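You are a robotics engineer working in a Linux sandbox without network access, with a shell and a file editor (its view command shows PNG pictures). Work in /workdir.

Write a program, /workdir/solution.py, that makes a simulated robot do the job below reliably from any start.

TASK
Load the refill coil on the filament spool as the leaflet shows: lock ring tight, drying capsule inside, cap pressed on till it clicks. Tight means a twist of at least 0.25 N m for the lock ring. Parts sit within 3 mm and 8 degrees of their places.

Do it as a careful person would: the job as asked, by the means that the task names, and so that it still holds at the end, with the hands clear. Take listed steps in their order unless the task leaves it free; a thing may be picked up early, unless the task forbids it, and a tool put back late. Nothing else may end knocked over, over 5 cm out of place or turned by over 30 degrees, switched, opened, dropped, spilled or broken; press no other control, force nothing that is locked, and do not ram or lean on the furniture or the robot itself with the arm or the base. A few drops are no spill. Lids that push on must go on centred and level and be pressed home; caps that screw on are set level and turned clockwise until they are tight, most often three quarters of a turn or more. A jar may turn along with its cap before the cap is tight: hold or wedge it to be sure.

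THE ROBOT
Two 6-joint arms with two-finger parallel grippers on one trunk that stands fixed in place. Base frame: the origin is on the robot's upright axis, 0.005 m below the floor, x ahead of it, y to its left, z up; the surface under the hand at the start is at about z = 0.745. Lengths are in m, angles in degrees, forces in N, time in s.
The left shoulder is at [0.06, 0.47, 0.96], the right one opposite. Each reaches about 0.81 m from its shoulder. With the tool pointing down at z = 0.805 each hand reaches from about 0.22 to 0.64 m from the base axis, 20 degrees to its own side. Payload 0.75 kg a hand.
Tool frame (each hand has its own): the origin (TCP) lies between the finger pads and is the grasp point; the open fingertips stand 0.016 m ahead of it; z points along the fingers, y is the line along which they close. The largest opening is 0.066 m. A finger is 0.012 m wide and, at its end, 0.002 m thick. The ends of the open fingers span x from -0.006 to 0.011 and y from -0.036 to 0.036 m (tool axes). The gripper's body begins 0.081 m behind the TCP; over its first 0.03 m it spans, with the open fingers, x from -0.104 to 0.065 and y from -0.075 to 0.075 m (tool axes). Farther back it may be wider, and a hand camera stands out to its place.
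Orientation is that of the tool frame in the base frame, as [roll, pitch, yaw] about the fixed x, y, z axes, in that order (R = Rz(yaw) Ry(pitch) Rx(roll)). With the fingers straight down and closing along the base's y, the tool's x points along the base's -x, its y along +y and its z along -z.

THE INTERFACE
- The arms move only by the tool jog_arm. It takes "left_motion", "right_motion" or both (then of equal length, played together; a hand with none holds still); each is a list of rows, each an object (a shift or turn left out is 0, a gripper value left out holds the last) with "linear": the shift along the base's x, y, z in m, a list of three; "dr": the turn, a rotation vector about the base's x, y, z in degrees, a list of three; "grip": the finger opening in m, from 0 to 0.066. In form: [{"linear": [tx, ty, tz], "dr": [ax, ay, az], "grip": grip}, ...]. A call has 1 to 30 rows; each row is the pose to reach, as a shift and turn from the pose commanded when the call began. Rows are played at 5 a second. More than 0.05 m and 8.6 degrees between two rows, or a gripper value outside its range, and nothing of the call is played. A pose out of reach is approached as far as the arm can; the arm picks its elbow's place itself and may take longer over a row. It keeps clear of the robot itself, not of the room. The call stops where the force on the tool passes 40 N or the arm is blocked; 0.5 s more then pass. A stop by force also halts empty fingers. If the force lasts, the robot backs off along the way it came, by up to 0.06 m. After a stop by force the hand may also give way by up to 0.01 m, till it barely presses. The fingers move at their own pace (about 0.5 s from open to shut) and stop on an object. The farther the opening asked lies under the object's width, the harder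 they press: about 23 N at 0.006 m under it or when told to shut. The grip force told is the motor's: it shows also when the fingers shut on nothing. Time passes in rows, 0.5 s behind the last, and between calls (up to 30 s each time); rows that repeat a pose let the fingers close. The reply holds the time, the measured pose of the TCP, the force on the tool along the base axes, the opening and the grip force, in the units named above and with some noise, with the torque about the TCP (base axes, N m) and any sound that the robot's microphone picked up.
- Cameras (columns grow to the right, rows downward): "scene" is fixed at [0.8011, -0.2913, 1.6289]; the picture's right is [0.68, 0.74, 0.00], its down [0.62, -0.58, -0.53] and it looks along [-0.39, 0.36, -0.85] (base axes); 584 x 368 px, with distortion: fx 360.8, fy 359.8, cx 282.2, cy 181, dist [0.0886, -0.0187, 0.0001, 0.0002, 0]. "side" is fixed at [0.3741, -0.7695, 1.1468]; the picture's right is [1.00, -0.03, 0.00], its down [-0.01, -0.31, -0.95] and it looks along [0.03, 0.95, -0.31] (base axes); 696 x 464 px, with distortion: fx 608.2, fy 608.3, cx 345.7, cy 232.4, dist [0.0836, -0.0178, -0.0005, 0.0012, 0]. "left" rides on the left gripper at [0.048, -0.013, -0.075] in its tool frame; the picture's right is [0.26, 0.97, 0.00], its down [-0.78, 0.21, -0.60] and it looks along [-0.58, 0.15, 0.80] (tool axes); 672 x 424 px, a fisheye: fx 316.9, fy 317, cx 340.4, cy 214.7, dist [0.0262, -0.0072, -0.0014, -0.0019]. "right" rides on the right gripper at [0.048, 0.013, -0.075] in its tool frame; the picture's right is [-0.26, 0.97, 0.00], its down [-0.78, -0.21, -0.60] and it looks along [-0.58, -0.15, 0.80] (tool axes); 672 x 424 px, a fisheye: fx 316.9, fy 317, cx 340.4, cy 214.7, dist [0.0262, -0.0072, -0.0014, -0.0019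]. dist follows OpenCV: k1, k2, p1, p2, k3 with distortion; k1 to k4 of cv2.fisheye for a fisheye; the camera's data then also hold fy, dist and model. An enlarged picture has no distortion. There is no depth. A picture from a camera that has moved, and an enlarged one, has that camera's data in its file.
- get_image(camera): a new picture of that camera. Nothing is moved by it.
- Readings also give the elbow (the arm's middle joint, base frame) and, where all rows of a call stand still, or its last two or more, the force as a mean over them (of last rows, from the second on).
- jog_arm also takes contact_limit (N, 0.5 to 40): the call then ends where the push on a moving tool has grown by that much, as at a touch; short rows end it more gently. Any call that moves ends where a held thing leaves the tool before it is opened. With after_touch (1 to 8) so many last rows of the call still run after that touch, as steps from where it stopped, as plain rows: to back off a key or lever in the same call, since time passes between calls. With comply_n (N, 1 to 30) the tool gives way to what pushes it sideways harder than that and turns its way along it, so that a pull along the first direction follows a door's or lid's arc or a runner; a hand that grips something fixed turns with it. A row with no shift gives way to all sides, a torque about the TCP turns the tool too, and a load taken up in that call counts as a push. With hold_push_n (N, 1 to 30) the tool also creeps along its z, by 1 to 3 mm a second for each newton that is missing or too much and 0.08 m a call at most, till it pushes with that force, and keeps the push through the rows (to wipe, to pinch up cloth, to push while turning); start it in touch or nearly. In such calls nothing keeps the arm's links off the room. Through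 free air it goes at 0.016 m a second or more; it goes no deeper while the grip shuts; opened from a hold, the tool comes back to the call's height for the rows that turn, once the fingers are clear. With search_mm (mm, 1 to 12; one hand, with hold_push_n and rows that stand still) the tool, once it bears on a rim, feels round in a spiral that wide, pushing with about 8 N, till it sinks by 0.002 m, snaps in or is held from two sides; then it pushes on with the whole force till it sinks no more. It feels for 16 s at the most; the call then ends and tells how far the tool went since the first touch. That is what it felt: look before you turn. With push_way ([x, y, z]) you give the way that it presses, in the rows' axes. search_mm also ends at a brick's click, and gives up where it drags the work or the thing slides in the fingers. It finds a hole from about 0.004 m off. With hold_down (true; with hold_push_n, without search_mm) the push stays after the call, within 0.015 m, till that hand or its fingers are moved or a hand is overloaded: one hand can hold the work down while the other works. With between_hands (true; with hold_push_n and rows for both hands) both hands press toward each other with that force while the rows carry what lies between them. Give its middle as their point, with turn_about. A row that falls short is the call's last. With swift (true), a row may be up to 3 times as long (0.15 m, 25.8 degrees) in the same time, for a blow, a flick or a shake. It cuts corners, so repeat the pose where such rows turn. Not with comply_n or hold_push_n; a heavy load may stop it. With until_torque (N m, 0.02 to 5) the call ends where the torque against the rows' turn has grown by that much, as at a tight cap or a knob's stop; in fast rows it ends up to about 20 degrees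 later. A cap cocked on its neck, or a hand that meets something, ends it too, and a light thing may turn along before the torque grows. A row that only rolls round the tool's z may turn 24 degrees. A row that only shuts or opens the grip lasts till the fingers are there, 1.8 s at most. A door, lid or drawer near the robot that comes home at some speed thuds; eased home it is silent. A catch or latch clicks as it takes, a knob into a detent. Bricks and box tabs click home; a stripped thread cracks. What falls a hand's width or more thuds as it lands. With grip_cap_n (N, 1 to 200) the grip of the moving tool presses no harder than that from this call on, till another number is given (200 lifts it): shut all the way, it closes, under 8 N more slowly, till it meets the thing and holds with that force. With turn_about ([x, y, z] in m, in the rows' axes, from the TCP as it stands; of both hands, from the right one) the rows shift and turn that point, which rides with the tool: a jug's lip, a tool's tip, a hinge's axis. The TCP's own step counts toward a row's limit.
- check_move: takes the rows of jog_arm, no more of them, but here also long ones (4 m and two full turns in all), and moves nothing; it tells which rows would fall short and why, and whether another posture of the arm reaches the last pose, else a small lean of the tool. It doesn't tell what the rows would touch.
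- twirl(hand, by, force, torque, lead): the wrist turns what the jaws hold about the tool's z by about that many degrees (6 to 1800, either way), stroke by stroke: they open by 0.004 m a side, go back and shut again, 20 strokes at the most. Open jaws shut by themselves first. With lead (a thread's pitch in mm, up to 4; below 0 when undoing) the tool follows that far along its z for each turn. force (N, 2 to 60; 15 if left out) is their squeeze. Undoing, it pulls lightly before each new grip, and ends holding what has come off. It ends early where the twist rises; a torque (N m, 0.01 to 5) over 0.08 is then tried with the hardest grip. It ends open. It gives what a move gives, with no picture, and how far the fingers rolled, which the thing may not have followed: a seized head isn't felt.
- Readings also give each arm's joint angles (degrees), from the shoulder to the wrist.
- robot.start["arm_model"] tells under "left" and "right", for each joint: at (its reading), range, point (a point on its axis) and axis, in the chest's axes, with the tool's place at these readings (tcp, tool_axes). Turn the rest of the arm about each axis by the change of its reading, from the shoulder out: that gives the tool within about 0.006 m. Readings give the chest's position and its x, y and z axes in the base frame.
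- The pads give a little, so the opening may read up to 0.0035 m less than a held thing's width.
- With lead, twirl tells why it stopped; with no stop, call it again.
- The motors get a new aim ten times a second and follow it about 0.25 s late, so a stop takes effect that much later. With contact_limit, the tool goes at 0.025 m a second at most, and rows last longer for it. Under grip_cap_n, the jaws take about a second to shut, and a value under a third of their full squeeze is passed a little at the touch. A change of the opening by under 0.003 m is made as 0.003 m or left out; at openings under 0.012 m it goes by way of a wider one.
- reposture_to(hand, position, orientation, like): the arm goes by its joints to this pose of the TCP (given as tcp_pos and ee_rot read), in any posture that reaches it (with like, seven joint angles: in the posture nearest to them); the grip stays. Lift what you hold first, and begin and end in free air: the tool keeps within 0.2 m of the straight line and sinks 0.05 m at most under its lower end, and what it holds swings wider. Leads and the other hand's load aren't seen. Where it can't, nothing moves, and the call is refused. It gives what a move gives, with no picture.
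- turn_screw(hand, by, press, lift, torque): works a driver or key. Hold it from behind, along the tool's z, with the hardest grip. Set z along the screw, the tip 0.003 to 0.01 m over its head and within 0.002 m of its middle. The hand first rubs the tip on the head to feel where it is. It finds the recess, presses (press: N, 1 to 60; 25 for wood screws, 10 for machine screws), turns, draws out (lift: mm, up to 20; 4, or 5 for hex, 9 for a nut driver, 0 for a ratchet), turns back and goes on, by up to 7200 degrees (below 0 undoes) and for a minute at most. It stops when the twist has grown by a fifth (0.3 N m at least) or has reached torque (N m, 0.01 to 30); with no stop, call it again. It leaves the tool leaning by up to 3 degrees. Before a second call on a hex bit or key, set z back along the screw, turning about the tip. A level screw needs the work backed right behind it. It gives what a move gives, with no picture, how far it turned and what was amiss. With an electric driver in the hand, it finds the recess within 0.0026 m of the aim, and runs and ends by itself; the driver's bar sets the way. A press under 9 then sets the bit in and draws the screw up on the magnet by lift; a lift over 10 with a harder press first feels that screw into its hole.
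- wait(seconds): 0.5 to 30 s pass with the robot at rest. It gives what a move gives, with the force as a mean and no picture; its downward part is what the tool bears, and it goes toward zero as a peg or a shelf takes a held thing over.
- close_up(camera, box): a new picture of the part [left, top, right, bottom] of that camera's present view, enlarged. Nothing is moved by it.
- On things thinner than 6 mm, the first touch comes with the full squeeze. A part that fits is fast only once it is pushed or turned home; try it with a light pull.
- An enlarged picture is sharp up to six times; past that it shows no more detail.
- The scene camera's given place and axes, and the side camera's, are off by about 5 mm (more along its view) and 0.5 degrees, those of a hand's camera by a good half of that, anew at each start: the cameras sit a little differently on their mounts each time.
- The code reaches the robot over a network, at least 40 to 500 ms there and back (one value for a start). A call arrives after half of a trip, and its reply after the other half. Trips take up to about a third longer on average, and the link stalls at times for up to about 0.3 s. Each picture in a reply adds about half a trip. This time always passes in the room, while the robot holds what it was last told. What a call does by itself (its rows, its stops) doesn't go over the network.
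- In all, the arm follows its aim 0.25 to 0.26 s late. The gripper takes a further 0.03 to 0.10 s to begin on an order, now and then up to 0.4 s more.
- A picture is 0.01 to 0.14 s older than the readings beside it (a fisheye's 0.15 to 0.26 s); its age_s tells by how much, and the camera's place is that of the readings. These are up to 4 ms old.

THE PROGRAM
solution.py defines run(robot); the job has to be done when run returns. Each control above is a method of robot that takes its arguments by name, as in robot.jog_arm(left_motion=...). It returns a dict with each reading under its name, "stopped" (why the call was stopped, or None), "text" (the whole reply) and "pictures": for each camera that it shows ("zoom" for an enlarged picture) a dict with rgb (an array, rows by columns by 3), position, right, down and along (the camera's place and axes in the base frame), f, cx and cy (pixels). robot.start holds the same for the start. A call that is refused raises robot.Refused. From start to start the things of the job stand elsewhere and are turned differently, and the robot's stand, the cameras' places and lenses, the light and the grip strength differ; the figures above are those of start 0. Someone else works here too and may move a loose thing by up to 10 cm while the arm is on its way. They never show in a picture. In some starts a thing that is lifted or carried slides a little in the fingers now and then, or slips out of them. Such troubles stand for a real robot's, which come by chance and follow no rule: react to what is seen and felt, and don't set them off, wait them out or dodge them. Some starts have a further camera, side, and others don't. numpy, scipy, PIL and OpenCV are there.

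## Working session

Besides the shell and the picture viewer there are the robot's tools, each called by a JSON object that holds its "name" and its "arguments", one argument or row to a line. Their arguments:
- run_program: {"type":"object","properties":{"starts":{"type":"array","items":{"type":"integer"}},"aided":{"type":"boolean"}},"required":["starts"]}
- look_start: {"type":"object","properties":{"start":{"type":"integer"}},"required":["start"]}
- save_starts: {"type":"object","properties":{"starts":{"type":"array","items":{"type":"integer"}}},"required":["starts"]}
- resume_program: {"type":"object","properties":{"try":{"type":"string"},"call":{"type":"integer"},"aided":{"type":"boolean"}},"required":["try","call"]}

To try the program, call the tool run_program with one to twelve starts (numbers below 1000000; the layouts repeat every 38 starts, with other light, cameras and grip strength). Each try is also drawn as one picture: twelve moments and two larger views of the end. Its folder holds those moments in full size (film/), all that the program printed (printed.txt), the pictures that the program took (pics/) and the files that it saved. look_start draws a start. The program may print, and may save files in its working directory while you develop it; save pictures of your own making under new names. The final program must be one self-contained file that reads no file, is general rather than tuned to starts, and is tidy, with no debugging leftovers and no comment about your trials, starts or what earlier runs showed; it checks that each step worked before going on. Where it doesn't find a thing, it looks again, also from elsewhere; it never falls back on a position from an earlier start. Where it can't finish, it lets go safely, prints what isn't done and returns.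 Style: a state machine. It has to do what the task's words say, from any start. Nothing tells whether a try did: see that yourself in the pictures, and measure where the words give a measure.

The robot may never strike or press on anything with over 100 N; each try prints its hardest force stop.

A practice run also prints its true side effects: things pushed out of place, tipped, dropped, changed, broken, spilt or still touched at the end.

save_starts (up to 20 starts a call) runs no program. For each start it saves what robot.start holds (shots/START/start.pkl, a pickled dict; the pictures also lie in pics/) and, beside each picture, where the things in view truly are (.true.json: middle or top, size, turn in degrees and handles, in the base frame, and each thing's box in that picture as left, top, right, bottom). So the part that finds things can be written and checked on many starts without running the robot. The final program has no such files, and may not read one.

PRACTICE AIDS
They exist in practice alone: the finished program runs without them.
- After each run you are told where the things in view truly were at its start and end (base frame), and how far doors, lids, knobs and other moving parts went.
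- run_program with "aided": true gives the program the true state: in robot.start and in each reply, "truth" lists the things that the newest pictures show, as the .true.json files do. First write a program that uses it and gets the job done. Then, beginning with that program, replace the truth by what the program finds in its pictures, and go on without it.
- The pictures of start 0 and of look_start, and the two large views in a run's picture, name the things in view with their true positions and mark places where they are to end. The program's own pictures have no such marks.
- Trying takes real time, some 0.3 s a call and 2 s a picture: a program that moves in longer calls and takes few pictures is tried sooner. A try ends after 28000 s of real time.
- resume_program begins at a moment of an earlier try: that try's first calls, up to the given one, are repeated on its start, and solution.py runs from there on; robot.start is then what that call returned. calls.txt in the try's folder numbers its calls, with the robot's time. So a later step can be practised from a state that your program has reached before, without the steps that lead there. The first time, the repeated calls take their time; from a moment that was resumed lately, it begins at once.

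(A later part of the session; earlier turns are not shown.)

```bash
cd /workdir && cat src/e_plan.py src/f_bench.py
```

```text
# ---------------------------------------------------------------------------------------------
# The parts, and how to take hold of them
# ---------------------------------------------------------------------------------------------

PINCH = np.array([4.5, 0, 11]) * MM     # the point of the tool that a part is gripped at
FINGERTIP = np.array([7, 0, 17]) * MM
WALL_LEAN = 18 * DEG                    # keeps the finger in the coil's core off the stem
WALL_LEAN_HELD = 12 * DEG               # what is left of it once the jaws have squared the wall
SPINS = np.arange(0, 360, 10) * DEG


@dataclass(eq=False)
class Part:
    """A part that goes on the spool. Heights on the spool are those of the part's foot."""
    name: str
    shape: Turned
    colour: int
    patch: float            # height at which its colour shows
    width: float            # between the fingers
    grip_height: float
    entry: float            # height on the spool at which it meets its close fit
    slides_to: float        # it goes at least this far down without force
    seat: float
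    weight: float = 0
    grip_offset: float = 0  # from its axis, if it is gripped by its wall
    reversible: bool = False
    has_holder: bool = False
    fastening: str = None
    pose: Pose = None

    def grasp(self, tilt, side, wall_lean):
        """The tool's pose in the part's frame, its fingers leaning by tilt from the axis."""
        R = spin(X, -side * wall_lean) @ spin(Y, np.pi - tilt)
        return Pose(side * self.grip_offset * Y + self.grip_height * UP - R @ PINCH, R)

    @property
    def opening(self):
        return min(self.width + (10 if self.grip_offset else 22) * MM, WIDE_OPEN)

    @property
    def size(self):
        """How far it reaches from its middle, standing or lying."""
        return max(self.shape.radius, self.shape.height / 2)

    @property
    def small(self):
        return 2 * self.shape.radius < WIDE_OPEN

    def fills(self, opening):
        """Whether shut fingers that read this opening have the part between them."""
        return -5 * MM < opening - self.width < 6 * MM


def parts_in_order():
    def part(name, shape, colour, *sizes, **traits):
        return Part(name, shape, colour, *np.multiply(sizes, MM), **traits)

    return [
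        part("refill coil", COIL, GREEN, 32, 38, 29, 16, 7, 4.2, weight=3, grip_offset=51.5 * MM,
             reversible=True),
        part("spool flange", FLANGE, DARK, 11, 50, 21.5, 77, 39.5, 36.3, weight=0.6),
        part("lock ring", RING, BLUE, 10, 53, 9.5, 77, 72, 60.7, reversible=True,
             fastening="thread"),
        part("drying capsule", CAPSULE, ORANGE, 12, 18, 61, 84, 45, 30, has_holder=True),
        part("stem cap", CAP, YELLOW, 16, 36, 15, 100, 81, 76.4, fastening="click")]


def spun(pose, grasp, angles=SPINS):
    """The tool poses for a grasp of a part, all round the part's axis."""
    return pose @ Pose(np.zeros(np.shape(angles) + (3,)), spin(UP, angles)) @ grasp


# Points on the gripper's rail, its camera, the block on its back and the wrist, in the tool frame.
GRIPPER_BODY = MM * np.vstack([
    grid((-28, 0, 28), range(-75, 76, 15), (-74, -111)),
    grid((55,), (-24, -12, 0, 12, 24), (-69,)),
    grid((65,), (-24, -12, 0, 12, 24), (-83,)),
    grid((-70, -125), (-25, 25), (-90, -150)),
    grid((-45, 40), (-40, 0, 40), (-150, -200))])


def hand_points(opening):
    shares = np.linspace(0, 1, 4)[:, None, None]
    fingers = [(piece[:4] * shares + piece[4:] * (1 - shares)).reshape(-1, 3)
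               for piece in Fingers(opening).pieces()]
    return np.vstack([GRIPPER_BODY, *fingers])


@dataclass
class Obstacle:
    """A cylinder to keep clear of."""
    pose: Pose
    radius: float
    height: float

    def distance(self, points):
        local = self.pose.local(points)
        aside = norm(local[..., :2]) - self.radius
        beyond = np.abs(local[..., 2] - self.height / 2) - self.height / 2
        return np.hypot(np.maximum(aside, 0), np.maximum(beyond, 0))


@dataclass
class Transfer:
    """How an arm takes a part, and where it sets it down if that is not on the spool."""
    cost: float
    arm: Arm
    grasp: Pose
    pick: Pose
    stopover: Pose
    origin: Pose = None     # where the part lay when it was gripped


class Planner:
    """Chooses the hand, the grasp and the places to look from."""
    STAND = np.array([0.17, 0.865])     # front and top of the robot's own table, with a margin
    REGRASP_COST = 1.5

    def __init__(self, bench):
        self.bench = bench
        self.shunned = []               # tool poses at which a grasp has failed

    @staticmethod
    def strain(arm, tools):
        """The cost of each of these tool poses for the arm's joints."""
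        q = arm.chain.joints(tools)
        room = arm.chain.room(q)
        cost = (ramp(room, 15 * DEG, 0) ** 2 + 4 * ramp(room, 0, -3.5 * DEG)
                + 0.08 * (q[..., 3] ** 2 + q[..., 5] ** 2))
        return np.where(room > -3.5 * DEG, cost, np.inf)

    def crowding(self, tools, part):
        """The cost of each of these tool poses for coming near to anything but the part."""
        points = tools.apply(hand_points(part.opening))
        floor = min(self.bench.level, part.pose.apply(part.shape.hull())[:, 2].min())
        gaps = [points[:, :len(GRIPPER_BODY), 2] - self.bench.level,
                norm(np.maximum(points[..., ::2] - self.STAND, 0))]
        gaps += [obstacle.distance(points) for obstacle in self.bench.obstacles(part)]
        gap = np.hstack(gaps).min(1)
        cost = ramp(gap, 25 * MM, 0) ** 2 + 3 * ramp(gap, 8 * MM, 0)
        cost += np.maximum(floor - points[..., 2].min(1), 0) / (3 * MM)
        cost += ramp(self.bench.holder.distance(points).min(1), 20 * MM, 0)
        for tool in self.shunned:
            cost += np.exp(-(norm(tools.apply(0.1 * np.eye(3)) - tool.apply(0.1 * np.eye(3))).max(1)
                             / 0.04) ** 2)
        return np.where(gap > 1 * MM, cost, np.inf)

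    def heaviness(self, arm, part, place):
        """The costs of a part's weight, for taking it up at a place and for bringing it there."""
        burden = arm.burden(part.weight, place)
        lift = ramp(burden, 0.94, 1)
        if burden > 1 and not self.bench.on_stem(part):
            drawn_in = place + arm.way_in(part.weight, place)
            lift = 2.5 if self.bench.room(part, drawn_in) > 0 else np.inf
        return lift, 1.5 * ramp(burden, 1, 1.13)

    def best_spins(self, arm, part, pose, grasps, sweep=0):
        """For each grasp of a part at this pose: the best tool pose round its axis, and its cost.

        The hand is to have room for turning by sweep to either side.
        """
        tools = Pose.batch([spun(squared(pose), grasp) for grasp in grasps])
        lift = UP * (self.bench.carry_level + part.grip_height - pose.at(part.grip_height)[2])
        strain = self.strain(arm, tools).reshape(len(grasps), -1)
        strain = ndimage.maximum_filter1d(strain, 1 + 2 * round(sweep / SPINS[1]), mode="wrap")
        cost = strain.ravel() + self.strain(arm, tools.shifted(lift))
        open_to = np.isfinite(cost)
        if open_to.any():
            cost[open_to] += self.crowding(tools[open_to], part)
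        best = cost.reshape(strain.shape).argmin(1) + len(SPINS) * np.arange(len(grasps))
        return cost[best], tools[best]

    def stopovers(self, part):
        """Poses on the board where a part can be set down and gripped anew, with their costs."""
        bench = self.bench
        step, nearest = (0.07, -0.14) if part.small else (0.02, -0.18)
        places = bench.home + grid(np.arange(nearest, 0.01, step), np.arange(-0.24, 0.26, step), [0])
        places[:, 2] = bench.level
        room = bench.room(part, places)
        costs = (0.5 * ramp(room, 35 * MM, 10 * MM)
                 + 2 * ramp(bench.holder.distance(places) - part.size, 25 * MM, -5 * MM))
        shared = np.max([norm((places - arm.chain.shoulder) * FLAT) for arm in bench.arms], axis=0)
        usable = (room > 10 * MM) & (shared < 0.74)
        stances = [(90 * DEG, heading) for heading in SPINS[::4]] if part.small else []
        if part.shape.height < 2 * part.shape.radius:
            stances.append((0, 0))
        return [(resting(part.shape, place, *stance), self.REGRASP_COST + cost)
                for place, cost in zip(places[usable], costs[usable]) for stance in stances]

    def first_leg(self, part, stopovers):
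        """The first move on the cheapest way to the spool, which may lead over the stopovers."""
        tilts = np.arange(-150, 166, 5) if part.small else np.arange(15, 66, 5)
        tilts, sides = grid(tilts * DEG, (1, -1) if part.grip_offset else (0,)).T
        grasps, holds = [[part.grasp(tilt, side, wall_lean) for tilt, side in zip(tilts, sides)]
                         for wall_lean in (WALL_LEAN, WALL_LEAN_HELD)]
        sweep = 30 * DEG * (part.fastening == "thread")
        stations = [(part.pose, grasps), *[(pose, holds) for pose, _ in stopovers],
                    (self.bench.on_spool(part.seat), holds, sweep)]
        found = [[self.best_spins(arm, part, *station) for arm in self.bench.arms]
                 for station in stations]
        costs = np.array([[cost for cost, _ in station] for station in found])
        legs = costs[:, None] + costs + np.minimum(2 * (tilts - 25 * DEG) ** 2, 1.5)
        legs += 0.5 * (tilts < 14 * DEG)
        lifts, drops = np.transpose([[self.heaviness(arm, part, station[0].p)
                                      for arm in self.bench.arms] for station in stations], (2, 0, 1))
        legs += (lifts[:, None] + drops)[..., None]
        rest = np.r_[np.full(len(stations) - 1, np.inf), 0]
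        for _ in range(2):
            rest[1:-1] = [cost for _, cost in stopovers] + (legs.min((2, 3)) + rest).min(1)[1:-1]
        total = legs[0] + rest[:, None, None]
        station, hand, choice = np.unravel_index(total.argmin(), total.shape)
        return Transfer(total.min(), self.bench.arms[hand], grasps[choice],
                        found[0][hand][1][choice], stations[station][0] if rest[station] else None)

    def transfer(self, part):
        move = self.first_leg(part, [])
        if move.cost > self.REGRASP_COST + 0.7 and not self.bench.on_stem(part):
            move = self.first_leg(part, self.stopovers(part))
        if not np.isfinite(move.cost):
            raise Setback(f"neither hand can get at the {part.name}")
        return move

    def placing(self, arm, part, held, pose):
        """The best tool pose for bringing a part to a pose as it is held, if there is one."""
        cost, tools = self.best_spins(arm, part, pose, [held.inverse()])
        return tools[0] if np.isfinite(cost[0]) else None

    def sweep(self, arm, tool, way):
        """How far a hand can go round the stem that way (1: anticlockwise) from this tool pose."""
        angles = way * np.arange(0, 121, 2) * DEG
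        tools = tool.turned(spin(UP, angles), self.bench.spool.p)
        ahead = unit((self.bench.spool.p - arm.chain.shoulder) * FLAT)
        heading = unit(tools.axis * FLAT)
        within = way * np.cross(ahead, heading)[:, 2] < np.sin(50 * DEG)
        within &= arm.chain.room(arm.chain.joints(tools)) > 2 * DEG * ramp(way * angles, 0, 0.2)
        return angles[max(np.cumprod(within[3:]).sum() + 2, 0)]

    def poke(self, arm, place):
        """The steepest easy tool pose that has the fingertips on a place."""
        away = place - arm.chain.shoulder
        tilts = np.arange(10, 61, 5) * DEG
        R = spin(UP, np.arctan2(away[1], away[0])) @ spin(Y, np.pi - tilts)
        tools = Pose(place - R @ FINGERTIP, R)
        return tools[(self.strain(arm, tools) + tilts ** 2).argmin()]

    def viewpoint(self, arm, target, back, up, tilt, yaw=0):
        """A tool pose for looking at a place on the board, as near to the given one as may be."""
        away = target - arm.chain.shoulder
        tilts, yaws, backs = grid(np.arange(0, 51, 5) * DEG, np.arange(-70, 71, 10) * DEG,
                                  back + np.arange(0, 0.31, 0.02)).T
        heading = spin(UP, np.arctan2(away[1], away[0]) + yaws)
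        tools = Pose(target + UP * up - backs[:, None] * heading[..., 0],
                     heading @ spin(Y, np.pi - tilts))
        cost = (self.strain(arm, tools) + 3 * (tilts - tilt) ** 2 + 3 * (yaws - yaw) ** 2
                + 8 * (backs - back))
        return tools[cost.argmin()] if np.isfinite(cost.min()) else None


# ---------------------------------------------------------------------------------------------
# What is known of the bench
# ---------------------------------------------------------------------------------------------

class Bench:
    """The spool, the parts and the arms, and the looks that keep their poses up to date."""

    def __init__(self, robot):
        self.arms = [Arm(robot, "left"), Arm(robot, "right")]
        self.lookouts = [Lookout(camera) for camera in (SceneCamera(robot), *self.arms)]
        self.parts = parts_in_order()
        self.mounted = []
        self.level = 0.75       # of the board: as the task gives it, until it has been measured
        self.spool = None
        self.home = None        # where the spool stood when it was measured first
        self.doubted = []       # places where the part in work was sought in vain
        self.sightings = []

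    @property
    def loose(self):
        return [part for part in self.parts if part not in self.mounted]

    @property
    def stack(self):
        """The shape of the spool with all that is on it."""
        return SPOOL.with_parts([(part.shape, part.seat) for part in self.mounted])

    @property
    def deck(self):
        """The uppermost wide thing of the spool: its shape, colour and height."""
        for part in reversed(self.mounted):
            if not part.small:
                return part.shape, part.colour, part.seat + part.patch
        return WHEEL, DARK, 4 * MM

    @property
    def top(self):
        return max([SPOOL.height] + [part.seat + part.shape.height for part in self.mounted])

    @property
    def carry_level(self):
        return self.level + self.top + 20 * MM

    @property
    def holder(self):
        """The capsule's holder, which is a part of the board."""
        return Obstacle(Pose(self.home * FLAT + (-0.135, 0.11, self.level)), 15 * MM, 14 * MM)

    def on_spool(self, height):
        return self.spool.shifted(UP * height)

    def on_stem(self, part):
        return norm((part.pose.apply(part.shape.pivot) - self.spool.p) * FLAT) < (
            22 * MM if part.grip_offset else 10 * MM) and part.pose.axis[2] > 0.8

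    def obstacles(self, taken):
        found = [Obstacle(part.pose, part.shape.radius, part.shape.height) for part in self.loose
                 if part is not taken and part.pose is not None]
        return found + [Obstacle(self.spool, SPOOL.radius, self.deck[2] - 10 * MM),
                        Obstacle(self.spool, 0, STEM.height - 20 * MM)]

    def room(self, part, places):
        """How much room a part would have round it at these places."""
        return np.min([thing.distance(places) for thing in self.obstacles(part)], axis=0) - part.size

    def blockers(self, part, pose):
        """What may hide some of a part at this pose."""
        found = [(other.shape, other.pose) for other in self.loose
                 if other is not part and other.pose is not None]
        if part.has_holder and pose.axis[2] > 0.9:
            found.append((HOLDER, Pose(pose.p * FLAT + UP * self.level)))
        return found + [(self.stack, self.spool)]

    # Searching

    def search_spool(self, camera):
        """Looks for the spool anywhere in a camera's view."""
        shape, colour, height = self.deck
        for place in likely_places([camera.look()], shape, colour, self.level + height)[:5]:
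            found = self.see_stack(camera, Pose(place + UP * self.level), 12 * MM)
            if found is not None:
                return found
        return None

    def stances(self, part, place):
        """The poses that a part may be in if its colour shows at this place."""
        away = (place - self.spool.p) * FLAT
        near = norm(away) < SPOOL.radius + part.shape.radius + 15 * MM
        levels = [0, self.deck[2]] if near and part.small else [0]
        leans = [(0, 0)] if part.reversible else [(0, 0), (np.pi, 0)]
        if part.small:
            leans += [(90 * DEG, heading) for heading in SPINS[::3]]
        elif near:
            leans += [(lean * DEG, np.arctan2(away[1], away[0])) for lean in (20, 40, 60)]
        poses = [resting(part.shape, place * FLAT + UP * (self.level + level), *lean)
                 for level in levels for lean in leans if norm(away) > STEM.radius]
        if norm(away) < SPOOL.radius:
            poses += [self.on_spool(h) for h in np.arange(part.seat, self.top + 5 * MM, 10 * MM)]
        return poses

    def best_stance(self, part, views, poses):
        """A fit for each view, from that one of these poses which suits the views best."""
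        trials = [[fit(part.shape, [view], pose, np.array([10, 10, 5]) * MM, 10 * DEG,
                       self.blockers(part, pose)) for view in views] for pose in poses]
        fits = max(trials, key=lambda fits: sum(found.merit for found in fits))
        for view, found in zip(views, fits):  # DEV
            dev_fit("search " + part.name, [view], found)  # DEV
        return fits

    def search(self, part, cameras, views):
        """Looks for a part anywhere in these views, which the cameras have just taken."""
        places = [*likely_places(views, part.shape, part.colour, self.level + part.patch)[:4]]
        places.sort(key=lambda place: sum(norm(place - other) < 0.03 for other in self.doubted))
        for place in places + [self.spool.p * FLAT] * bool(self.doubted):
            around = Pose(place + UP * self.level)
            close = [camera.look(around.apply(part.shape.hull(45 * MM)))
                     for camera, view in zip(cameras, views) if view.shows(view.project(around.p))]
            fits = [found for found in self.best_stance(part, close, self.stances(part, place))
                    if found.good(0.5, 25)]
            if fits:
                return min(fits, key=lambda found: found.error / found.support ** 4).pose
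        return None

    # Measuring

    def see_stack(self, camera, guess, spread, blockers=()):
        """The spool's pose as a camera finds it near the guess, if it does."""
        view = camera.look(guess.apply(self.stack.hull(2 * np.max(spread))))
        found = fit(self.stack, [view], guess, spread, 3 * np.max(spread), blockers)
        dev_fit("stack", [view], found, guess)  # DEV
        if found.good(0.5) and not self.mounted:
            stem = fit(STEM, [view], found.pose, 0.5 * MM, 0.3 * DEG, blockers)
            dev_log("  stem support", stem.support, stem.count)  # DEV
            if not stem.good(0.35, 15):
                return None
        return found.pose if found.good(0.5) else None

    def see_stem(self, arm, blockers=()):
        """Measures the spool's place by its stem from close by. Returns whether that worked."""
        view = arm.look(self.on_spool(0.03).apply(STEM.hull(12 * MM) * (1, 1, 0.7)))
        blockers = [*blockers, *[(part.shape, self.on_spool(part.seat)) for part in self.mounted]]
        found = fit(STEM, [view], self.spool, 2 * MM, 0.1 * DEG, blockers)
        dev_fit("stem", [view], found, self.spool)  # DEV
        if found.good(0.5, 60):
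            self.spool = Pose(found.pose.at(STEM.height) - UP * STEM.height)
        return found.good(0.5, 60)

    def watch_spool(self, busy, blockers):
        """Checks from afar that the spool is still in its place, and finds it again if not."""
        lookouts = [lookout for lookout in self.lookouts[::-1] if lookout.camera is not busy]
        spread = np.array([5, 5, 0.03]) * MM
        for widely in (False, True):
            for lookout in lookouts:
                guess = self.search_spool(lookout) if widely else self.spool
                found = guess and self.see_stack(lookout, Pose(guess.p * FLAT + UP * self.level),
                                                 spread, blockers)
                if found:
                    if norm((found.p - self.spool.p) * FLAT) > 2.5 * MM:
                        self.spool = Pose(found.p)
                    return
        raise Setback("the spool is not to be seen")

    def examine(self, arm, part):
        """Finds out with a hand's camera how a part lies. Returns whether it is there."""
        view = arm.look(part.pose.apply(part.shape.hull(30 * MM)))
        poses = [part.pose] + self.stances(part, part.pose.apply(part.shape.pivot))
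        found, = self.best_stance(part, [view], poses)
        if found.good():
            part.pose = found.pose
        return found.good()

    def see(self, arm, part, guess, spread, lean):
        """Measures a part with a hand's camera. Returns whether it is near the guess."""
        view = arm.look(guess.apply(part.shape.hull(3 * spread)))
        found = fit(part.shape, [view], guess, spread, lean, self.blockers(part, guess))
        dev_fit(part.name, [view], found, guess)  # DEV
        if found.good():
            part.pose = found.pose
        return found.good()

    # Calibrating the arms

    def find_fingers(self, arm, views):
        """Measures how the camera sits on the hand, from views given in the tool frame."""
        found = fit(Fingers(arm.opening), views, Pose(), 2.5 * MM, 0.3 * DEG)
        dev_fit("fingers", views, found)  # DEV
        if not found.good(0.35):
            raise Setback(f"the {arm.side} camera does not show the fingers")
        arm.mount = Pose(Fingers.pivot - found.pose.apply(Fingers.pivot))

    def sight_spool(self, arm, view, spread):
        """Measures the bare spool with a hand's camera, to learn from it about the arm."""
        rough = fit(SPOOL, [view], self.spool, spread, 6 * spread)
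        dev_fit("spool", [view], rough)  # DEV
        pose = rough.pose if rough.good(0.55) else self.search_spool(arm)
        if pose is None:
            raise Setback("the spool is not where it was")
        views = [arm.look(pose.apply(shape.hull(5 * MM))) for shape in (SPOOL, STEM)]
        found = fit(SPOOL, views, pose, 1.5 * MM, 0.7 * DEG)
        dev_fit("spool", views, found)  # DEV
        if found.good(0.5):
            self.sightings.append((arm, arm.read, (arm.tool @ arm.mount).inverse() @ found.pose))

    def calibrate(self):
        """Finds the joints' offsets and the spool's place that agree best with all sightings."""
        doubt = np.r_[[8 * MM] * 3, np.tile(np.array([2, 1, 1, 4, 2, 3, 0.3, 0.3, 0.3]) * DEG, 2)]
        tips = [arm.mount.apply(Fingers.pivot) for arm in self.arms]

        def misses(x):
            self.spool = Pose(self.home + x[:3] * doubt[:3])
            for arm, tip, values in zip(self.arms, tips, (x * doubt)[3:].reshape(2, 9)):
                R = turn(values[6:])
                arm.offsets, arm.mount = values[:6], Pose(tip - R @ Fingers.pivot, R)
            found = [x]
            for arm, read, seen in self.sightings:
                pose = arm.chain.tool(read + arm.offsets) @ arm.mount @ seen
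                found += [(pose.at(0.06) - self.spool.at(0.06)) / (0.5 * MM),
                          pose.axis[:2] / (0.2 * DEG)]
            return np.concatenate(found)

        left = misses(least_squares(misses, np.zeros(len(doubt)), loss="soft_l1", f_scale=2).x)
        dev_log("calib", self.spool.p / MM, [a.offsets / DEG for a in self.arms], left[21:].std(), abs(left).max())  # DEV
        self.level = self.spool.p[2]
        if np.abs(left).max() > 6:
            raise Setback("the spool has moved while it was measured")
```

```bash
cd /workdir && cat src/g_job.py
```

```text
# ---------------------------------------------------------------------------------------------
# The job
# ---------------------------------------------------------------------------------------------

SIDESTEPS = np.array([0, 1.2, -1.2, 2.5, -2.5]) * MM    # tried in turn where a part is stuck
MOST_SETBACKS = 8       # for each part

# Places to measure the spool from: back, up, tilt, yaw.
SPOOL_VIEWS = [(0.15, 0.2, 10 * DEG, 0), (0.06, 0.14, 30 * DEG, -40 * DEG),
               (0.06, 0.14, 30 * DEG, 40 * DEG), (0, 0.125, 25 * DEG, 0), (0, 0.115, 45 * DEG, 0)]


class Tightening:
    """What has been felt of the lock ring. Twists are in N m more than the loose ring takes."""
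    BITING, LEAST, AIMED = 0.12, 0.3, 0.45
    MOST_STEPS = 450

    def __init__(self):
        self.torques = []
        self.twist = self.best = 0
        self.biting = False
        self.hard_strokes = 0

    def feel(self, torque):
        self.torques.append(torque)
        self.twist = torque - np.median(self.torques)
        self.best = max(self.best, self.twist)
        self.biting |= self.twist > self.BITING

    def new_stroke(self, seated):
        self.biting &= seated
        self.best *= seated
        self.hard_strokes += self.biting

    @property
    def step(self):
        return (2.5 if self.biting else 8) * DEG

    @property
    def press(self):
        """The force with which the hand is to press the spool down, so that it does not turn."""
        return 7 + self.biting * (4 + min(self.hard_strokes, 5))

    @property
    def tight(self):
        return self.best > (self.AIMED if self.hard_strokes < 4 else self.LEAST)


class Job:
    """The state machine. Each state is a method that returns the next state, or raises Setback."""

    def __init__(self, robot):
        self.robot = robot
        self.bench = Bench(robot)
        self.planner = Planner(self.bench)
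        self.part = None        # the part in work
        self.move = None        # how it is being moved
        self.arm = self.bench.arms[0]
        self.held = None        # its pose in the tool frame, while it is gripped
        self.place = None       # the tool's pose for setting it down
        self.setbacks = 0       # with this part
        self.retried = False    # whether there has been one with the present hold
        self.tightening = Tightening()

    def run(self):
        state = self.survey
        while state is not None:
            dev_log("##", state.__name__)  # DEV
            try:
                state = state()
            except (Setback, self.robot.Refused) as setback:
                print(f"{state.__name__}: {setback}")
                dev_log("#### SETBACK", setback)  # DEV
                self.setbacks += 1
                state = self.recover if self.setbacks <= MOST_SETBACKS else self.give_up

    # Getting ready

    def survey(self):
        """Finds the spool."""
        bench = self.bench
        self.park()
        for camera in self.vantages():
            found = bench.search_spool(camera)
            if found is not None:
                bench.spool, bench.home = Pose(found.p), found.p
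                return self.calibrate
        raise Setback("the spool is not to be seen")

    def calibrate(self):
        """Measures the spool from several sides, which tells how far each joint's reading is off."""
        bench = self.bench
        bench.sightings.clear()
        for arm in bench.arms:
            self.take_arm(arm)
            finger_views = []
            for number, way in enumerate(SPOOL_VIEWS):
                arm.travel(self.planner.viewpoint(arm, bench.spool.p, *way))
                view = arm.look()
                bench.sight_spool(arm, view, (8 if number else 15) * MM)
                view.pose = (arm.tool @ arm.mount).inverse() @ view.pose
                view.clear[:] = 1
                finger_views.append(view)
                if number == 2:
                    bench.find_fingers(arm, finger_views)
                bench.calibrate()
        self.park()
        for lookout in bench.lookouts:
            found = bench.see_stack(lookout, bench.spool, 12 * MM)
            if found is not None:
                lookout.shift += bench.spool.p - found.p
        return self.next_part

    def next_part(self):
        if not self.bench.loose:
            return self.finish
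        self.part = self.bench.loose[0]
        self.setbacks = 0
        self.planner.shunned.clear()
        self.bench.doubted.clear()
        return self.locate if self.part.pose is None else self.plan

    def locate(self):
        """Finds the spool and the parts that are not on it yet."""
        bench, part = self.bench, self.part
        self.park()
        bench.watch_spool(None, [])
        views = [lookout.look() for lookout in bench.lookouts]
        for other in bench.loose:
            other.pose = bench.search(other, bench.lookouts, views)
        if part.pose is None:
            finds = (bench.search(part, [camera], [camera.look()]) for camera in self.vantages())
            part.pose = next(filter(None, finds), None)
        if part.pose is None:
            raise Setback(f"the {part.name} is not to be seen")
        return self.plan

    # Picking up

    def plan(self):
        self.move = self.planner.transfer(self.part)
        dev_move(self)  # DEV
        self.take_arm(self.move.arm)
        return self.approach

    def approach(self):
        """Brings the hand near the part and measures it; plans anew if it lies otherwise."""
        arm, part, pick = self.arm, self.part, self.move.pick
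        planned = part.pose
        arm.grip = part.opening
        arm.travel(pick.shifted(UP * (self.safe_height - pick.p[2]) - 0.1 * pick.axis * FLAT))
        if not self.bench.examine(arm, part):
            raise Setback(f"the {part.name} is not where it was")
        if norm(part.pose.p - planned.p) > 12 * MM or part.pose.axis @ planned.axis < 0.995:
            return self.plan
        return self.grip

    def grip(self):
        arm, part = self.arm, self.part
        for height, speed in ((35 * MM, 0.1), (5 * MM, 0.05)):
            arm.glide(self.grasp_pose().shifted(UP * height), speed, free=height > 10 * MM)
            self.measure(part.pose, 2 * MM, 2 * DEG)
        goal = self.grasp_pose()
        self.planner.shunned.append(goal)
        self.reach(goal)
        self.close_on_part()
        self.place, self.move.pick, self.retried = arm.tool, arm.tool, False
        return self.insert if self.engaged else self.draw_in

    def draw_in(self):
        """Slides the part nearer if it is too heavy to be lifted where it lies."""
        arm, part = self.arm, self.part
        way = arm.way_in(part.weight, part.pose.p)
        if way.any():
            arm.load = 0
            arm.glide(arm.tool.shifted(way), 0.03, free=False)
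            arm.load = -part.weight
        self.move.pick, self.move.origin = arm.tool, part.pose.shifted(way)
        return self.lift

    def lift(self):
        self.raise_part()
        self.measure_held()
        return self.carry

    def carry(self):
        """Takes the part over its place, and makes sure of where that is."""
        arm, part, bench = self.arm, self.part, self.bench
        target = self.target
        self.place = self.planner.placing(arm, part, self.held, target)
        if self.place is None:
            raise Setback(f"the {part.name} cannot be set down as it is held")
        self.hover()
        self.measure_held()
        if self.move.stopover is not None:
            return self.set_down
        load = [(part.shape, part.pose)]
        if not (part.small and bench.see_stem(arm, load)):
            bench.watch_spool(arm, load)
        return self.insert if norm(self.target.p - target.p) < 5 * MM else self.carry

    def put_back(self):
        """Takes the part back to where it came from, to be gripped anew."""
        move = self.move
        move.stopover = move.origin
        self.place = self.planner.placing(self.arm, self.part, self.held, move.origin)
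        if self.place is None:
            self.place, move.stopover = move.pick, move.pick @ self.held
        self.hover()
        return self.set_down

    # Putting on

    def set_down(self):
        self.hold_at(20 * MM)
        self.lower(self.feel_weight(20 * MM))
        self.let_go()
        return self.locate

    def insert(self):
        """Lowers the part along the stem, and rocks it loose wherever it binds."""
        part, bench = self.part, self.bench
        deep_enough = part.slides_to - part.seat
        if self.height < bench.top - part.seat:
            weight = 0.6 - part.weight
        else:
            weight = self.feel_weight(bench.top - part.seat + 18 * MM)
            self.hold_at(part.entry - part.seat + 4 * MM)
        centre, stuck = bench.spool, 0
        aside = np.cross(UP, unit((centre.p - self.arm.chain.shoulder) * FLAT))
        while True:
            before = self.height
            self.lower(weight)
            if self.height < deep_enough:
                self.see_held(3 * MM, 4 * DEG)
            if self.height < deep_enough:
                return self.screw if part.fastening == "thread" else self.release
            if self.height > before - 2 * MM:
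                if stuck == len(SIDESTEPS):
                    bench.spool = centre
                    raise Setback(f"the {part.name} does not go on")
                bench.spool, stuck = centre.shifted(aside * SIDESTEPS[stuck]), stuck + 1
                before = self.height
                self.hold_at(before + 3 * MM)
                self.see_held(3 * MM, 4 * DEG)
            self.rock(min(before, self.height) - 4 * MM, 1 + 0.15 * stuck)

    def screw(self):
        """Turns the ring clockwise until it is tight, the fingers slip or the arm is at its end."""
        arm, felt = self.arm, self.tightening
        start = self.tool_for(self.height, like=arm.tool)
        sweep = -self.planner.sweep(arm, start, -1)
        arm.load = felt.press
        arm.glide(start, free=False)
        angle, firm_steps = 0, 0
        while angle < sweep - DEG and firm_steps < 6:
            step, arm.load = min(sweep - angle, felt.step), felt.press
            felt.feel(self.twist(start, angle, step))
            if felt.tight:
                print(f"The lock ring took a twist of {felt.best:.2f} N m.")
                return self.release
            angle += step
            firm_steps += felt.twist > 1.5 * felt.BITING
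        if len(felt.torques) > felt.MOST_STEPS:
            raise Setback("the lock ring does not get tight")
        return self.regrip

    def regrip(self):
        """Lets the ring go, swings the hand back and takes the ring again, by other corners."""
        arm, bench, felt = self.arm, self.bench, self.tightening
        self.open_hand()
        self.measure_on_spool()
        felt.new_stroke(seated=self.part.pose.p[2] < self.target.p[2] + 2.5 * MM)
        start = self.grasp_pose(like=arm.tool).shifted(UP * 4 * MM)
        back = self.planner.sweep(arm, start, 1) - felt.hard_strokes % 4 * 8 * DEG
        turns = spin(UP, back * eased(4 + int(abs(back) / (4 * DEG))))
        arm.follow(arm.chain.joints(start.turned(turns, bench.spool.p)))
        self.measure_on_spool()
        self.reach(self.grasp_pose(like=arm.tool))
        self.close_on_part()
        return self.screw

    def release(self):
        self.let_go()
        return self.press if self.part.fastening == "click" else self.inspect

    def press(self):
        """Presses on the cap with the shut fingers, harder and harder until it clicks."""
        arm, part = self.arm, self.part
        self.measure_on_spool()
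        touch = self.planner.poke(arm, part.pose.at(part.shape.height))
        arm.set_grip(0)
        arm.glide(touch.shifted(UP * 8 * MM))
        arm.load_point = FINGERTIP
        for arm.load in range(0, 43, 6):
            arm.glide(touch, 0.02, free=False)
            dev_log("   pressed", arm.load, arm.force, (arm.tool.p - touch.p) / MM)  # DEV
            if arm.clicks and arm.load > 10 or arm.force[2] > 30:
                break
        arm.load = 0
        arm.rise_to(self.safe_height)
        arm.set_grip(WIDE_OPEN)
        return self.inspect

    def inspect(self):
        """Checks that the part sits where it belongs."""
        part, bench = self.part, self.bench
        self.measure_on_spool()
        off = part.pose.p - bench.on_spool(part.seat).p
        dev_log("   OFF", part.name, off / MM, angle_between(part.pose.axis, UP) / DEG)  # DEV
        if norm(off) > 2.7 * MM or angle_between(part.pose.axis, UP) > 4 * DEG:
            raise Setback(f"the {part.name} is not seated")
        if part.fastening == "click" and not self.arm.clicks and off[2] > 1.3 * MM:
            raise Setback(f"the {part.name} has not clicked")
        bench.mounted.append(part)
        return self.next_part

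    # Ending

    def recover(self):
        """Goes on from wherever a setback has left things."""
        part = self.part
        if part is None:
            return self.survey
        if self.carrying:
            self.arm.load = -part.weight
            state, self.retried = self.put_back if self.retried else self.lift, True
            return state
        if part.pose is not None:
            self.bench.doubted.append(part.pose.at(part.patch) * FLAT)
        self.let_go()
        return self.locate

    def finish(self):
        self.park()
        print("The spool is loaded.")

    def give_up(self):
        """Sets down what is carried, clears the hands and tells what is left."""
        steps = [self.put_back, self.set_down] if self.carrying else []
        for step in steps + [self.let_go, self.park]:
            with suppress(Setback, self.robot.Refused):
                step()
        print("Not done:", ", ".join(part.name for part in self.bench.loose) or "parking the arms")

    # What the states share

    @property
    def safe_height(self):
        """At this height of the tool an empty hand is clear of everything on the board."""
        return self.bench.carry_level + 35 * MM

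    @property
    def target(self):
        stopover = self.move.stopover
        return self.bench.on_spool(self.part.seat) if stopover is None else stopover

    @property
    def height(self):
        """How high the held part is over its target."""
        return self.arm.tool.apply(self.held.p)[2] - self.target.p[2]

    @property
    def engaged(self):
        """Whether the held part is so far on the stem that it would stay there."""
        foot = self.arm.tool.apply(self.held.p) - self.bench.spool.p
        return self.bench.on_stem(self.part) and foot[2] < STEM.height - 2 * MM

    @property
    def carrying(self):
        """Whether a part is in the fingers that would fall if they opened."""
        return (self.held is not None and self.part.fills(self.arm.opening) and not self.engaged
                and norm(self.arm.tool.p - self.move.pick.p) > 15 * MM)

    def park(self):
        for arm in self.bench.arms:
            arm.park()

    def take_arm(self, arm):
        for other in self.bench.arms:
            if other is not arm:
                other.park()
        self.arm = arm

    def vantages(self):
        """Gives camera after camera: those at rest first, then the hands' from other places."""
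        yield from self.bench.lookouts
        for arm in self.bench.arms:
            self.take_arm(arm)
            for x, share in ((0.5, 0), (0.3, 0), (0.35, 0.7), (0.6, 0.7)):
                place = np.array([x, share * arm.chain.shoulder[1], self.bench.level])
                arm.travel(self.planner.viewpoint(arm, place, 0.12, 0.2, 5 * DEG))
                yield arm

    def grasp_pose(self, like=None):
        """The planned grasp on the part as it lies now, turned round it as like a pose as may be."""
        like = self.move.pick if like is None else like
        tools = spun(self.part.pose, self.move.grasp, np.arange(360) * DEG)
        return tools[np.einsum("nij,ij->n", tools.R, like.R).argmax()]

    def tool_for(self, height, like=None):
        """The tool pose that holds the part square and that high over its target."""
        planned = (self.place if like is None else like) @ self.held
        R = swing(planned.axis, self.target.axis) @ planned.R
        return Pose(self.target.p + UP * height, R) @ self.held.inverse()

    def reach(self, goal):
        """Lowers the open hand to a grasp, and makes sure that it has got there."""
        arm = self.arm
        arm.glide(goal, 0.02, free=False)
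        short = arm.tool.p[2] - goal.p[2]
        if short > 1.5 * MM:
            arm.glide(goal.shifted(-UP * min(short, 4 * MM)), 0.02, free=False)
        if arm.tool.p[2] - goal.p[2] > 4.5 * MM:
            raise Setback(f"something keeps the fingers from the {self.part.name}")

    def close_on_part(self):
        arm, part = self.arm, self.part
        held = arm.tool.inverse() @ part.pose
        arm.set_grip(0)
        dev_log("   width", arm.opening / MM, "off", (held.inverse().p - spun(Pose(), self.move.grasp, np.arange(360) * DEG).p[np.einsum("nij,ij->n", spun(Pose(), self.move.grasp, np.arange(360) * DEG).R, held.inverse().R).argmax()]) / MM)  # DEV
        if not part.fills(arm.opening):
            raise Setback(f"the fingers have not got the {part.name}")
        self.held, arm.clicks = held, 0
        arm.load, arm.load_point = -part.weight, held.p

    def raise_part(self):
        """Takes the held part up to where it can be carried."""
        arm, part = self.arm, self.part
        height = self.bench.carry_level + part.grip_height + 10 * MM
        if arm.burden(part.weight, arm.tool.apply(self.held.p)) > 1.02:
            arm.tuck()
        elif arm.tool.p[2] < height - 15 * MM:
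            arm.rise_to(height)

    def hover(self):
        """Takes the held part high over its target."""
        grip_height = self.part.grip_height
        self.raise_part()
        self.arm.travel(self.tool_for(self.bench.carry_level + grip_height
                                      - self.target.at(grip_height)[2]))

    def measure(self, guess, spread, lean):
        if not self.bench.see(self.arm, self.part, guess, spread, lean):
            raise Setback(f"the {self.part.name} is not where it was")

    def see_held(self, spread, lean):
        """Measures how the part sits in the fingers. Returns whether that worked."""
        seen = self.bench.see(self.arm, self.part, self.arm.tool @ self.held, spread, lean)
        if seen:
            self.held = self.arm.tool.inverse() @ self.part.pose
        return seen

    def measure_held(self):
        """Measures the held part, and once more if it has slid."""
        before = self.held
        if not (self.see_held(3 * MM, 4 * DEG) or self.see_held(7 * MM, 12 * DEG)):
            raise Setback(f"the {self.part.name} has shifted in the fingers")
        if norm(self.held.p - before.p) > 3 * MM:
            self.see_held(3 * MM, 4 * DEG)

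    def measure_on_spool(self):
        """Measures the spool and the part that is on its stem."""
        arm, part, bench = self.arm, self.part, self.bench
        self.measure(part.pose, 3 * MM, 2 * DEG)
        if not bench.see_stem(arm, [(part.shape, part.pose)]):
            bench.spool = bench.spool.shifted((part.pose.p - bench.spool.p) * FLAT)

    def hold_at(self, height, free=False):
        """Moves the held part to that height over its target."""
        self.arm.glide(self.tool_for(height), 0.03, free, point=self.held.p)
        dev_log("   h %.0f" % (height / MM), "miss", (self.arm.tool.apply(self.held.p) - self.target.p - UP * height) / MM, "F", self.arm.force, "w %.1f" % (self.arm.opening / MM))  # DEV

    def feel_weight(self, height):
        """The upward force that is read while the part sinks through free air from that height."""
        forces = []
        for step in (1, 2, 3):
            self.hold_at(height - step * 4 * MM, free=True)
            forces.append(self.arm.force[2])
        return np.median(forces)

    def lower(self, weight):
        """Lowers the held part step by step until it bears on something."""
        for height in np.arange(self.height - 5 * MM, -25 * MM, -5 * MM):
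            self.hold_at(height)
            if (self.height - height) / (6 * MM) + (self.arm.force[2] - weight) / 8 > 1:
                return

    def rock(self, height, size):
        """Rubs the held part to and fro while it bears lightly on what stops it."""
        arm = self.arm
        middle = self.tool_for(height)
        out = unit((middle.p - arm.chain.shoulder) * FLAT)
        phase = np.linspace(0, np.pi, 25)[1:, None]
        shifts = size * MM * np.sin(phase) ** 0.5 * (
            2.5 * np.sin(6 * phase) * out + 1.5 * np.sin(4 * phase) * np.cross(UP, out))
        path = arm.chain.joints(Pose.batch([middle.shifted(shift) for shift in shifts]))
        arm.follow(arm.sparing(path, middle.apply(self.held.p)), free=False)
        dev_log("   rocked", self.height / MM, arm.force)  # DEV

    def twist(self, start, angle, step):
        """Turns the held ring clockwise from start by one more step. Returns the torque it takes."""
        arm, axis = self.arm, self.bench.spool.p
        arm.follow(arm.chain.joints(start.turned(spin(UP, -angle - step * eased(4)), axis)), False)
        dev_log("   twist %.0f" % ((angle + step) / DEG), (arm.torque + np.cross(arm.tool.p - axis, arm.force))[2], "F", arm.force, "miss", (arm.tool.apply(self.held.p) - start.apply(self.held.p)) / MM, arm.opening / MM, [DEV['truth'].get(n, {}).get('yaw') for n in ('lock ring', 'spool half', 'spool flange')])  # DEV
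        return (arm.torque + np.cross(arm.tool.p - axis, arm.force))[2]

    def open_hand(self):
        """Stops pressing and opens the fingers."""
        arm = self.arm
        if self.held is not None:
            self.part.pose = arm.tool @ self.held
        arm.load, self.held = 0, None
        arm.glide(arm.tool, free=False)
        arm.set_grip(WIDE_OPEN if self.part is None else self.part.opening)

    def let_go(self):
        self.open_hand()
        self.arm.rise_to(self.safe_height)


def run(robot):
    Job(robot).run()
```

```bash
cd /workdir && cat src/z_dev.py zz_full.py zz_drop.py build.sh lg.sh fm.py dev.py fake.py t_search.py; ls runs | tail -30; ls shots
```

```text
import pickle
np.set_printoptions(precision=2, suppress=True, linewidth=200)
DEVLOG = []
DEV = {'n': 0, 'truth': {}, 'calls': 0, 'lines': []}
def dev_log(*a): DEV['lines'].append('%3d ' % DEV['calls'] + ' '.join(str(round(x, 3)) if isinstance(x, float) else str(x) for x in a))
def dev_reply(arm, reply):
    DEVLOG.append((arm.side, arm.aim.copy(), arm.read.copy(), arm.offsets.copy(), {k: v for k, v in reply.items() if k != 'pictures'}, DEV['calls']))
    odd = [l for l in reply['text'].split('\n') if not l.startswith(('time', 'left_', 'right_', 'chest', 'stops so far', 'left joints', 'right joints')) or 'reach' in l]
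    if odd or reply['stopped']: dev_log('   !!', reply['time'], arm.side, reply['stopped'], odd)
def dev_fit(name, views, f, ref=None):
    ims = []
    for view in views:
        im = np.clip(view.rgb[..., ::-1], 0, 255).astype(np.uint8).copy()
        e = cv2.morphologyEx(view.clear, cv2.MORPH_GRADIENT, np.ones((2, 2), np.uint8)); im[e > 0] = (255, 255, 0)
        if hasattr(f, 'debug'):
            probes, found, off, pred = f.debug; a = 0
            for p in probes:
                if p.view is view:
                    for uv, ac, ok, m in zip(p.uv, p.across, found[a:], pred[a:]):
                        cv2.circle(im, tuple(np.round((uv + ac * m) * 8).astype(int)), 12, (0, 255, 0) if ok else (255, 0, 255), -1, cv2.LINE_AA, 3)
                a += p.count
        ims.append(np.pad(im, ((0, max(v.rgb.shape[0] for v in views) - len(im)), (0, 0), (0, 0))))
    DEV['n'] += 1
    cv2.imwrite('f%03d.jpg' % DEV['n'], np.hstack(ims))
    t = DEV['truth'].get({'stem': 'spool half', 'stack': 'spool half'}.get(name, name.replace('search ', '')))
    dev_log('  f%03d' % DEV['n'], name, 'sup %.2f n %d err %.2f/%.2f' % (f.support, f.count, f.error / MM, f.lean_error / DEG), 'p', (f.pose.p - (0 if ref is None else ref.p)) / MM, 'lean', f.pose.axis[:2] / DEG,
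            *(('T', t['centre'], t['tilt'], t['yaw']) if t else ()))
class Spy:
    def __init__(s, robot): s.robot = robot; s.start = robot.start; s.Refused = robot.Refused
    def __getattr__(s, name):
        def call(**kw):
            DEV['calls'] += 1
            r = getattr(s.robot, name)(**kw)
            for t in r.get('truth') or []: DEV['truth'][t['name']] = t
            return r
        return call
def dev_run(body, robot):
    import traceback
    try: body(Spy(robot))
    except Exception: dev_log(traceback.format_exc()); print(traceback.format_exc()[-600:])
    open('log.txt', 'w').write('\n'.join(DEV['lines']) + '\n'); pickle.dump(DEVLOG, open('log.pkl', 'wb'))


def dev_move(job):
    m = job.move
    dev_log('==', job.part.name, m.arm.side, 'cost', m.cost, 'tilt', angle_between(m.grasp.axis, -UP) / DEG, m.arm.chain.joints(m.pick) / DEG, 'from', job.part.pose.p / MM, job.part.pose.axis, *(() if m.stopover is None else ('STOPOVER', m.stopover.p / MM, m.stopover.axis)))
def run(robot): dev_run(lambda r: Job(r).run(), robot)

class DropJob(Job):
    def __init__(s, robot):
        super().__init__(robot)
        s.rng = np.random.default_rng(int(abs(robot.start['pictures']['scene']['position'][0]) * 1e4))
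        s.dropped = set()
    def next_part(s):
        ring = s.bench.parts[2] if s.bench.parts[2].name == 'lock ring' else None
        if ring: s.bench.parts.remove(ring); s.bench.parts.append(ring)
        if s.bench.loose[0].name == 'lock ring': return s.finish
        return super().next_part()
    def hover(s):
        if s.part.small and s.part.name not in s.dropped:
            s.dropped.add(s.part.name); arm = s.arm
            goal = s.tool_for(s.bench.carry_level - s.target.p[2])
            mid = arm.tool.toward(goal, s.rng.uniform(0, .8))
            if 'stem' in s.part.name:
                q = arm.chain.joints(mid); q[4] += s.rng.uniform(10, 70) * DEG; mid = Pose(mid.p, arm.chain.tool(q).R)
                if arm.chain.room(arm.chain.joints(mid)) < 0: mid = Pose(mid.p, arm.tool.R)
            arm.travel(mid); arm.set_grip(WIDE_OPEN); s.robot.wait(seconds=3); s.robot.get_image(camera='scene')
            t = DEV['truth'].get(s.part.name)
            raise Setback('test drop: %s %s' % (t['centre'], t['tilt']))
        super().hover()
def run(robot): dev_run(lambda r: DropJob(r).run(), robot)
#!/bin/bash
# ./build.sh dev|final
cd /workdir
if [ "$1" = final ]; then cat src/[a-y]_*.py | grep -v '# DEV$' > solution.py; else cat src/*.py > solution.py; fi
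cat src/*.py > lib.py
#!/bin/bash
# lg.sh [start] : log of the latest run of that start
cat $(ls -d /workdir/runs/*_start${1:-*} | tail -1)/log.txt
import sys,glob
from mont import mont
run=sorted(glob.glob('runs/*_start'+sys.argv[1]))[-1] if '_' not in sys.argv[1] else 'runs/'+sys.argv[1]
mont([run+'/f%03d.jpg'%int(n) for n in sys.argv[4:]],'tmp/m1.png',int(sys.argv[2]),float(sys.argv[3]),['f'+n for n in sys.argv[4:]])
import json,pickle,numpy as np,cv2,glob,os
from mont import mont
def truth(s):
    T={}
    for c in ['scene','left','right','side']:
        f=f'shots/{s}/pics/000_{c}.true.json'
        if os.path.exists(f):
            for t in json.load(open(f))['things']: T[t['name']]=t
    return T
def start(s): return pickle.load(open(f'shots/{s}/start.pkl','rb'))
def load(path):
    path=path.replace('.png','').replace('.json','')
    d=json.load(open(path+'.json'));d['rgb']=cv2.imread(path+'.png')[...,::-1].copy();return d
np.set_printoptions(precision=2,suppress=True,linewidth=200)
def draw(view,f,im=None,k=0):
    if im is None:
        im=np.clip(view.rgb[...,::-1],0,255).astype(np.uint8).copy()
        e=cv2.morphologyEx(view.clear,cv2.MORPH_GRADIENT,np.ones((2,2),np.uint8));im[e>0]=(255,255,0)
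    if not hasattr(f,'debug'): return im
    probes,found,off,pred=f.debug
    if k>=len(probes): return im
    a=sum(p.count for p in probes[:k]);p=probes[k]
    for uv,ac,ok,m in zip(p.uv,p.across,found[a:],pred[a:]):
        cv2.circle(im,tuple(np.round((uv+ac*m)*8).astype(int)),10,(0,255,0) if ok else (255,0,255),-1,cv2.LINE_AA,3)
    return im
def dims(sh,fits,anchors=()):
    V=np.unique(np.vstack(sh.outlines)[:,:2],axis=0);rs=np.unique(V[:,0]);zs=np.unique(V[:,1]);nd=len(rs)+len(zs)
    n=nd+6*len(fits);H=np.zeros((n,n));b=np.zeros(n)
    for k,f in enumerate(fits):
        probes,found,off,pred=f.debug;p=probes[0];L=f.pose.local(p.points)*1e3;r=np.hypot(L[:,0],L[:,1])
        ri=abs(r[:,None]-rs).argmin(1);zi=abs(L[:,2,None]-zs).argmin(1)
        out=np.c_[L[:,:2]/r[:,None],0*r]@f.pose.R.T
        J=np.zeros((len(r),n));i=np.arange(len(r))
        J[i,ri]=(p.slopes[:,:3]*out).sum(1)*1e-3;J[i,len(rs)+zi]=p.slopes[:,:3]@f.pose.axis*1e-3
        J[:,nd+6*k:nd+6*k+6]=p.slopes*1e-3
        w=p.strength.max(1)*(p.strength.max(1)>.3)/(1+((off-pred)/2)**2)
        H+=(J.T*w)@J;b+=(J.T*w)@off
    pr=np.r_[np.full(nd,1/.3**2),np.full(n-nd,1e-5)]
    for kind,val in anchors: pr[abs(rs-val).argmin() if kind=='r' else len(rs)+abs(zs-val).argmin()]=1e6
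    C=np.linalg.inv(H+np.diag(pr));x=C@b;s=np.sqrt(np.diag(C))
    print('r',' '.join('%.1f>%.2f(%.2f)'%(a,a+d,e) for a,d,e in zip(rs,x,s)))
    print('z',' '.join('%.1f>%.2f(%.2f)'%(a,a+d,e) for a,d,e in zip(zs,x[len(rs):],s[len(rs):])))
from lib import *
from dev import *
class FakeRobot:
    class Refused(Exception): pass
    def __init__(s,n): s.start=start(n)
def world(n):
    job=Job(FakeRobot(n));b=job.bench;T=truth(n)
    sp=T['spool half'];b.level=sp['foot_top_z'][0];b.spool=Pose([*sp['centre'][:2],b.level]);b.home=b.spool.p
    for p in b.parts:
        if p.name in T: p.pose=Pose([*T[p.name]['centre'][:2],b.level])
    return job,b,job.planner
from lib import *
from dev import *
import time
items=[('spool half',SPOOL,DARK)]+[(p.name,p.shape,p.colour) for p in parts_in_order()]
for s in range(28):
    T=truth(s);v=View(start(s)['pictures']['scene']);out=[];t0=time.time()
    for n,sh,c in items:
        P=likely_places([v],sh,c,0.75)
        if n not in T: out.append('--');continue
        d=norm((P-T[n]['centre'])[:,:2]) if len(P) else np.array([1.])
        k=d.argmin();out.append('%s %d/%d %2.0f'%(n.split()[-1],k,len(P),d[k]/MM) if d[k]<.04 else '%s MISS/%d'%(n.split()[-1],len(P)))
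    print(s,' | '.join(out),'%.1fs'%(time.time()-t0))
018_start14
018_start15
018_start16
018_start7
018_start8
018_start9
019_start11
019_start12
019_start16
019_start17
019_start18
019_start9
020_start0
020_start2
020_start23
020_start38
020_start4
020_start6
021_start16
021_start17
021_start18
021_start22
021_start24
021_start38
022_start19
022_start20
022_start21
022_start25
022_start26
022_start27
0
1
10
11
12
13
14
15
16
17
18
19
2
20
21
22
23
24
25
26
27
3
4
5
6
7
8
9
```

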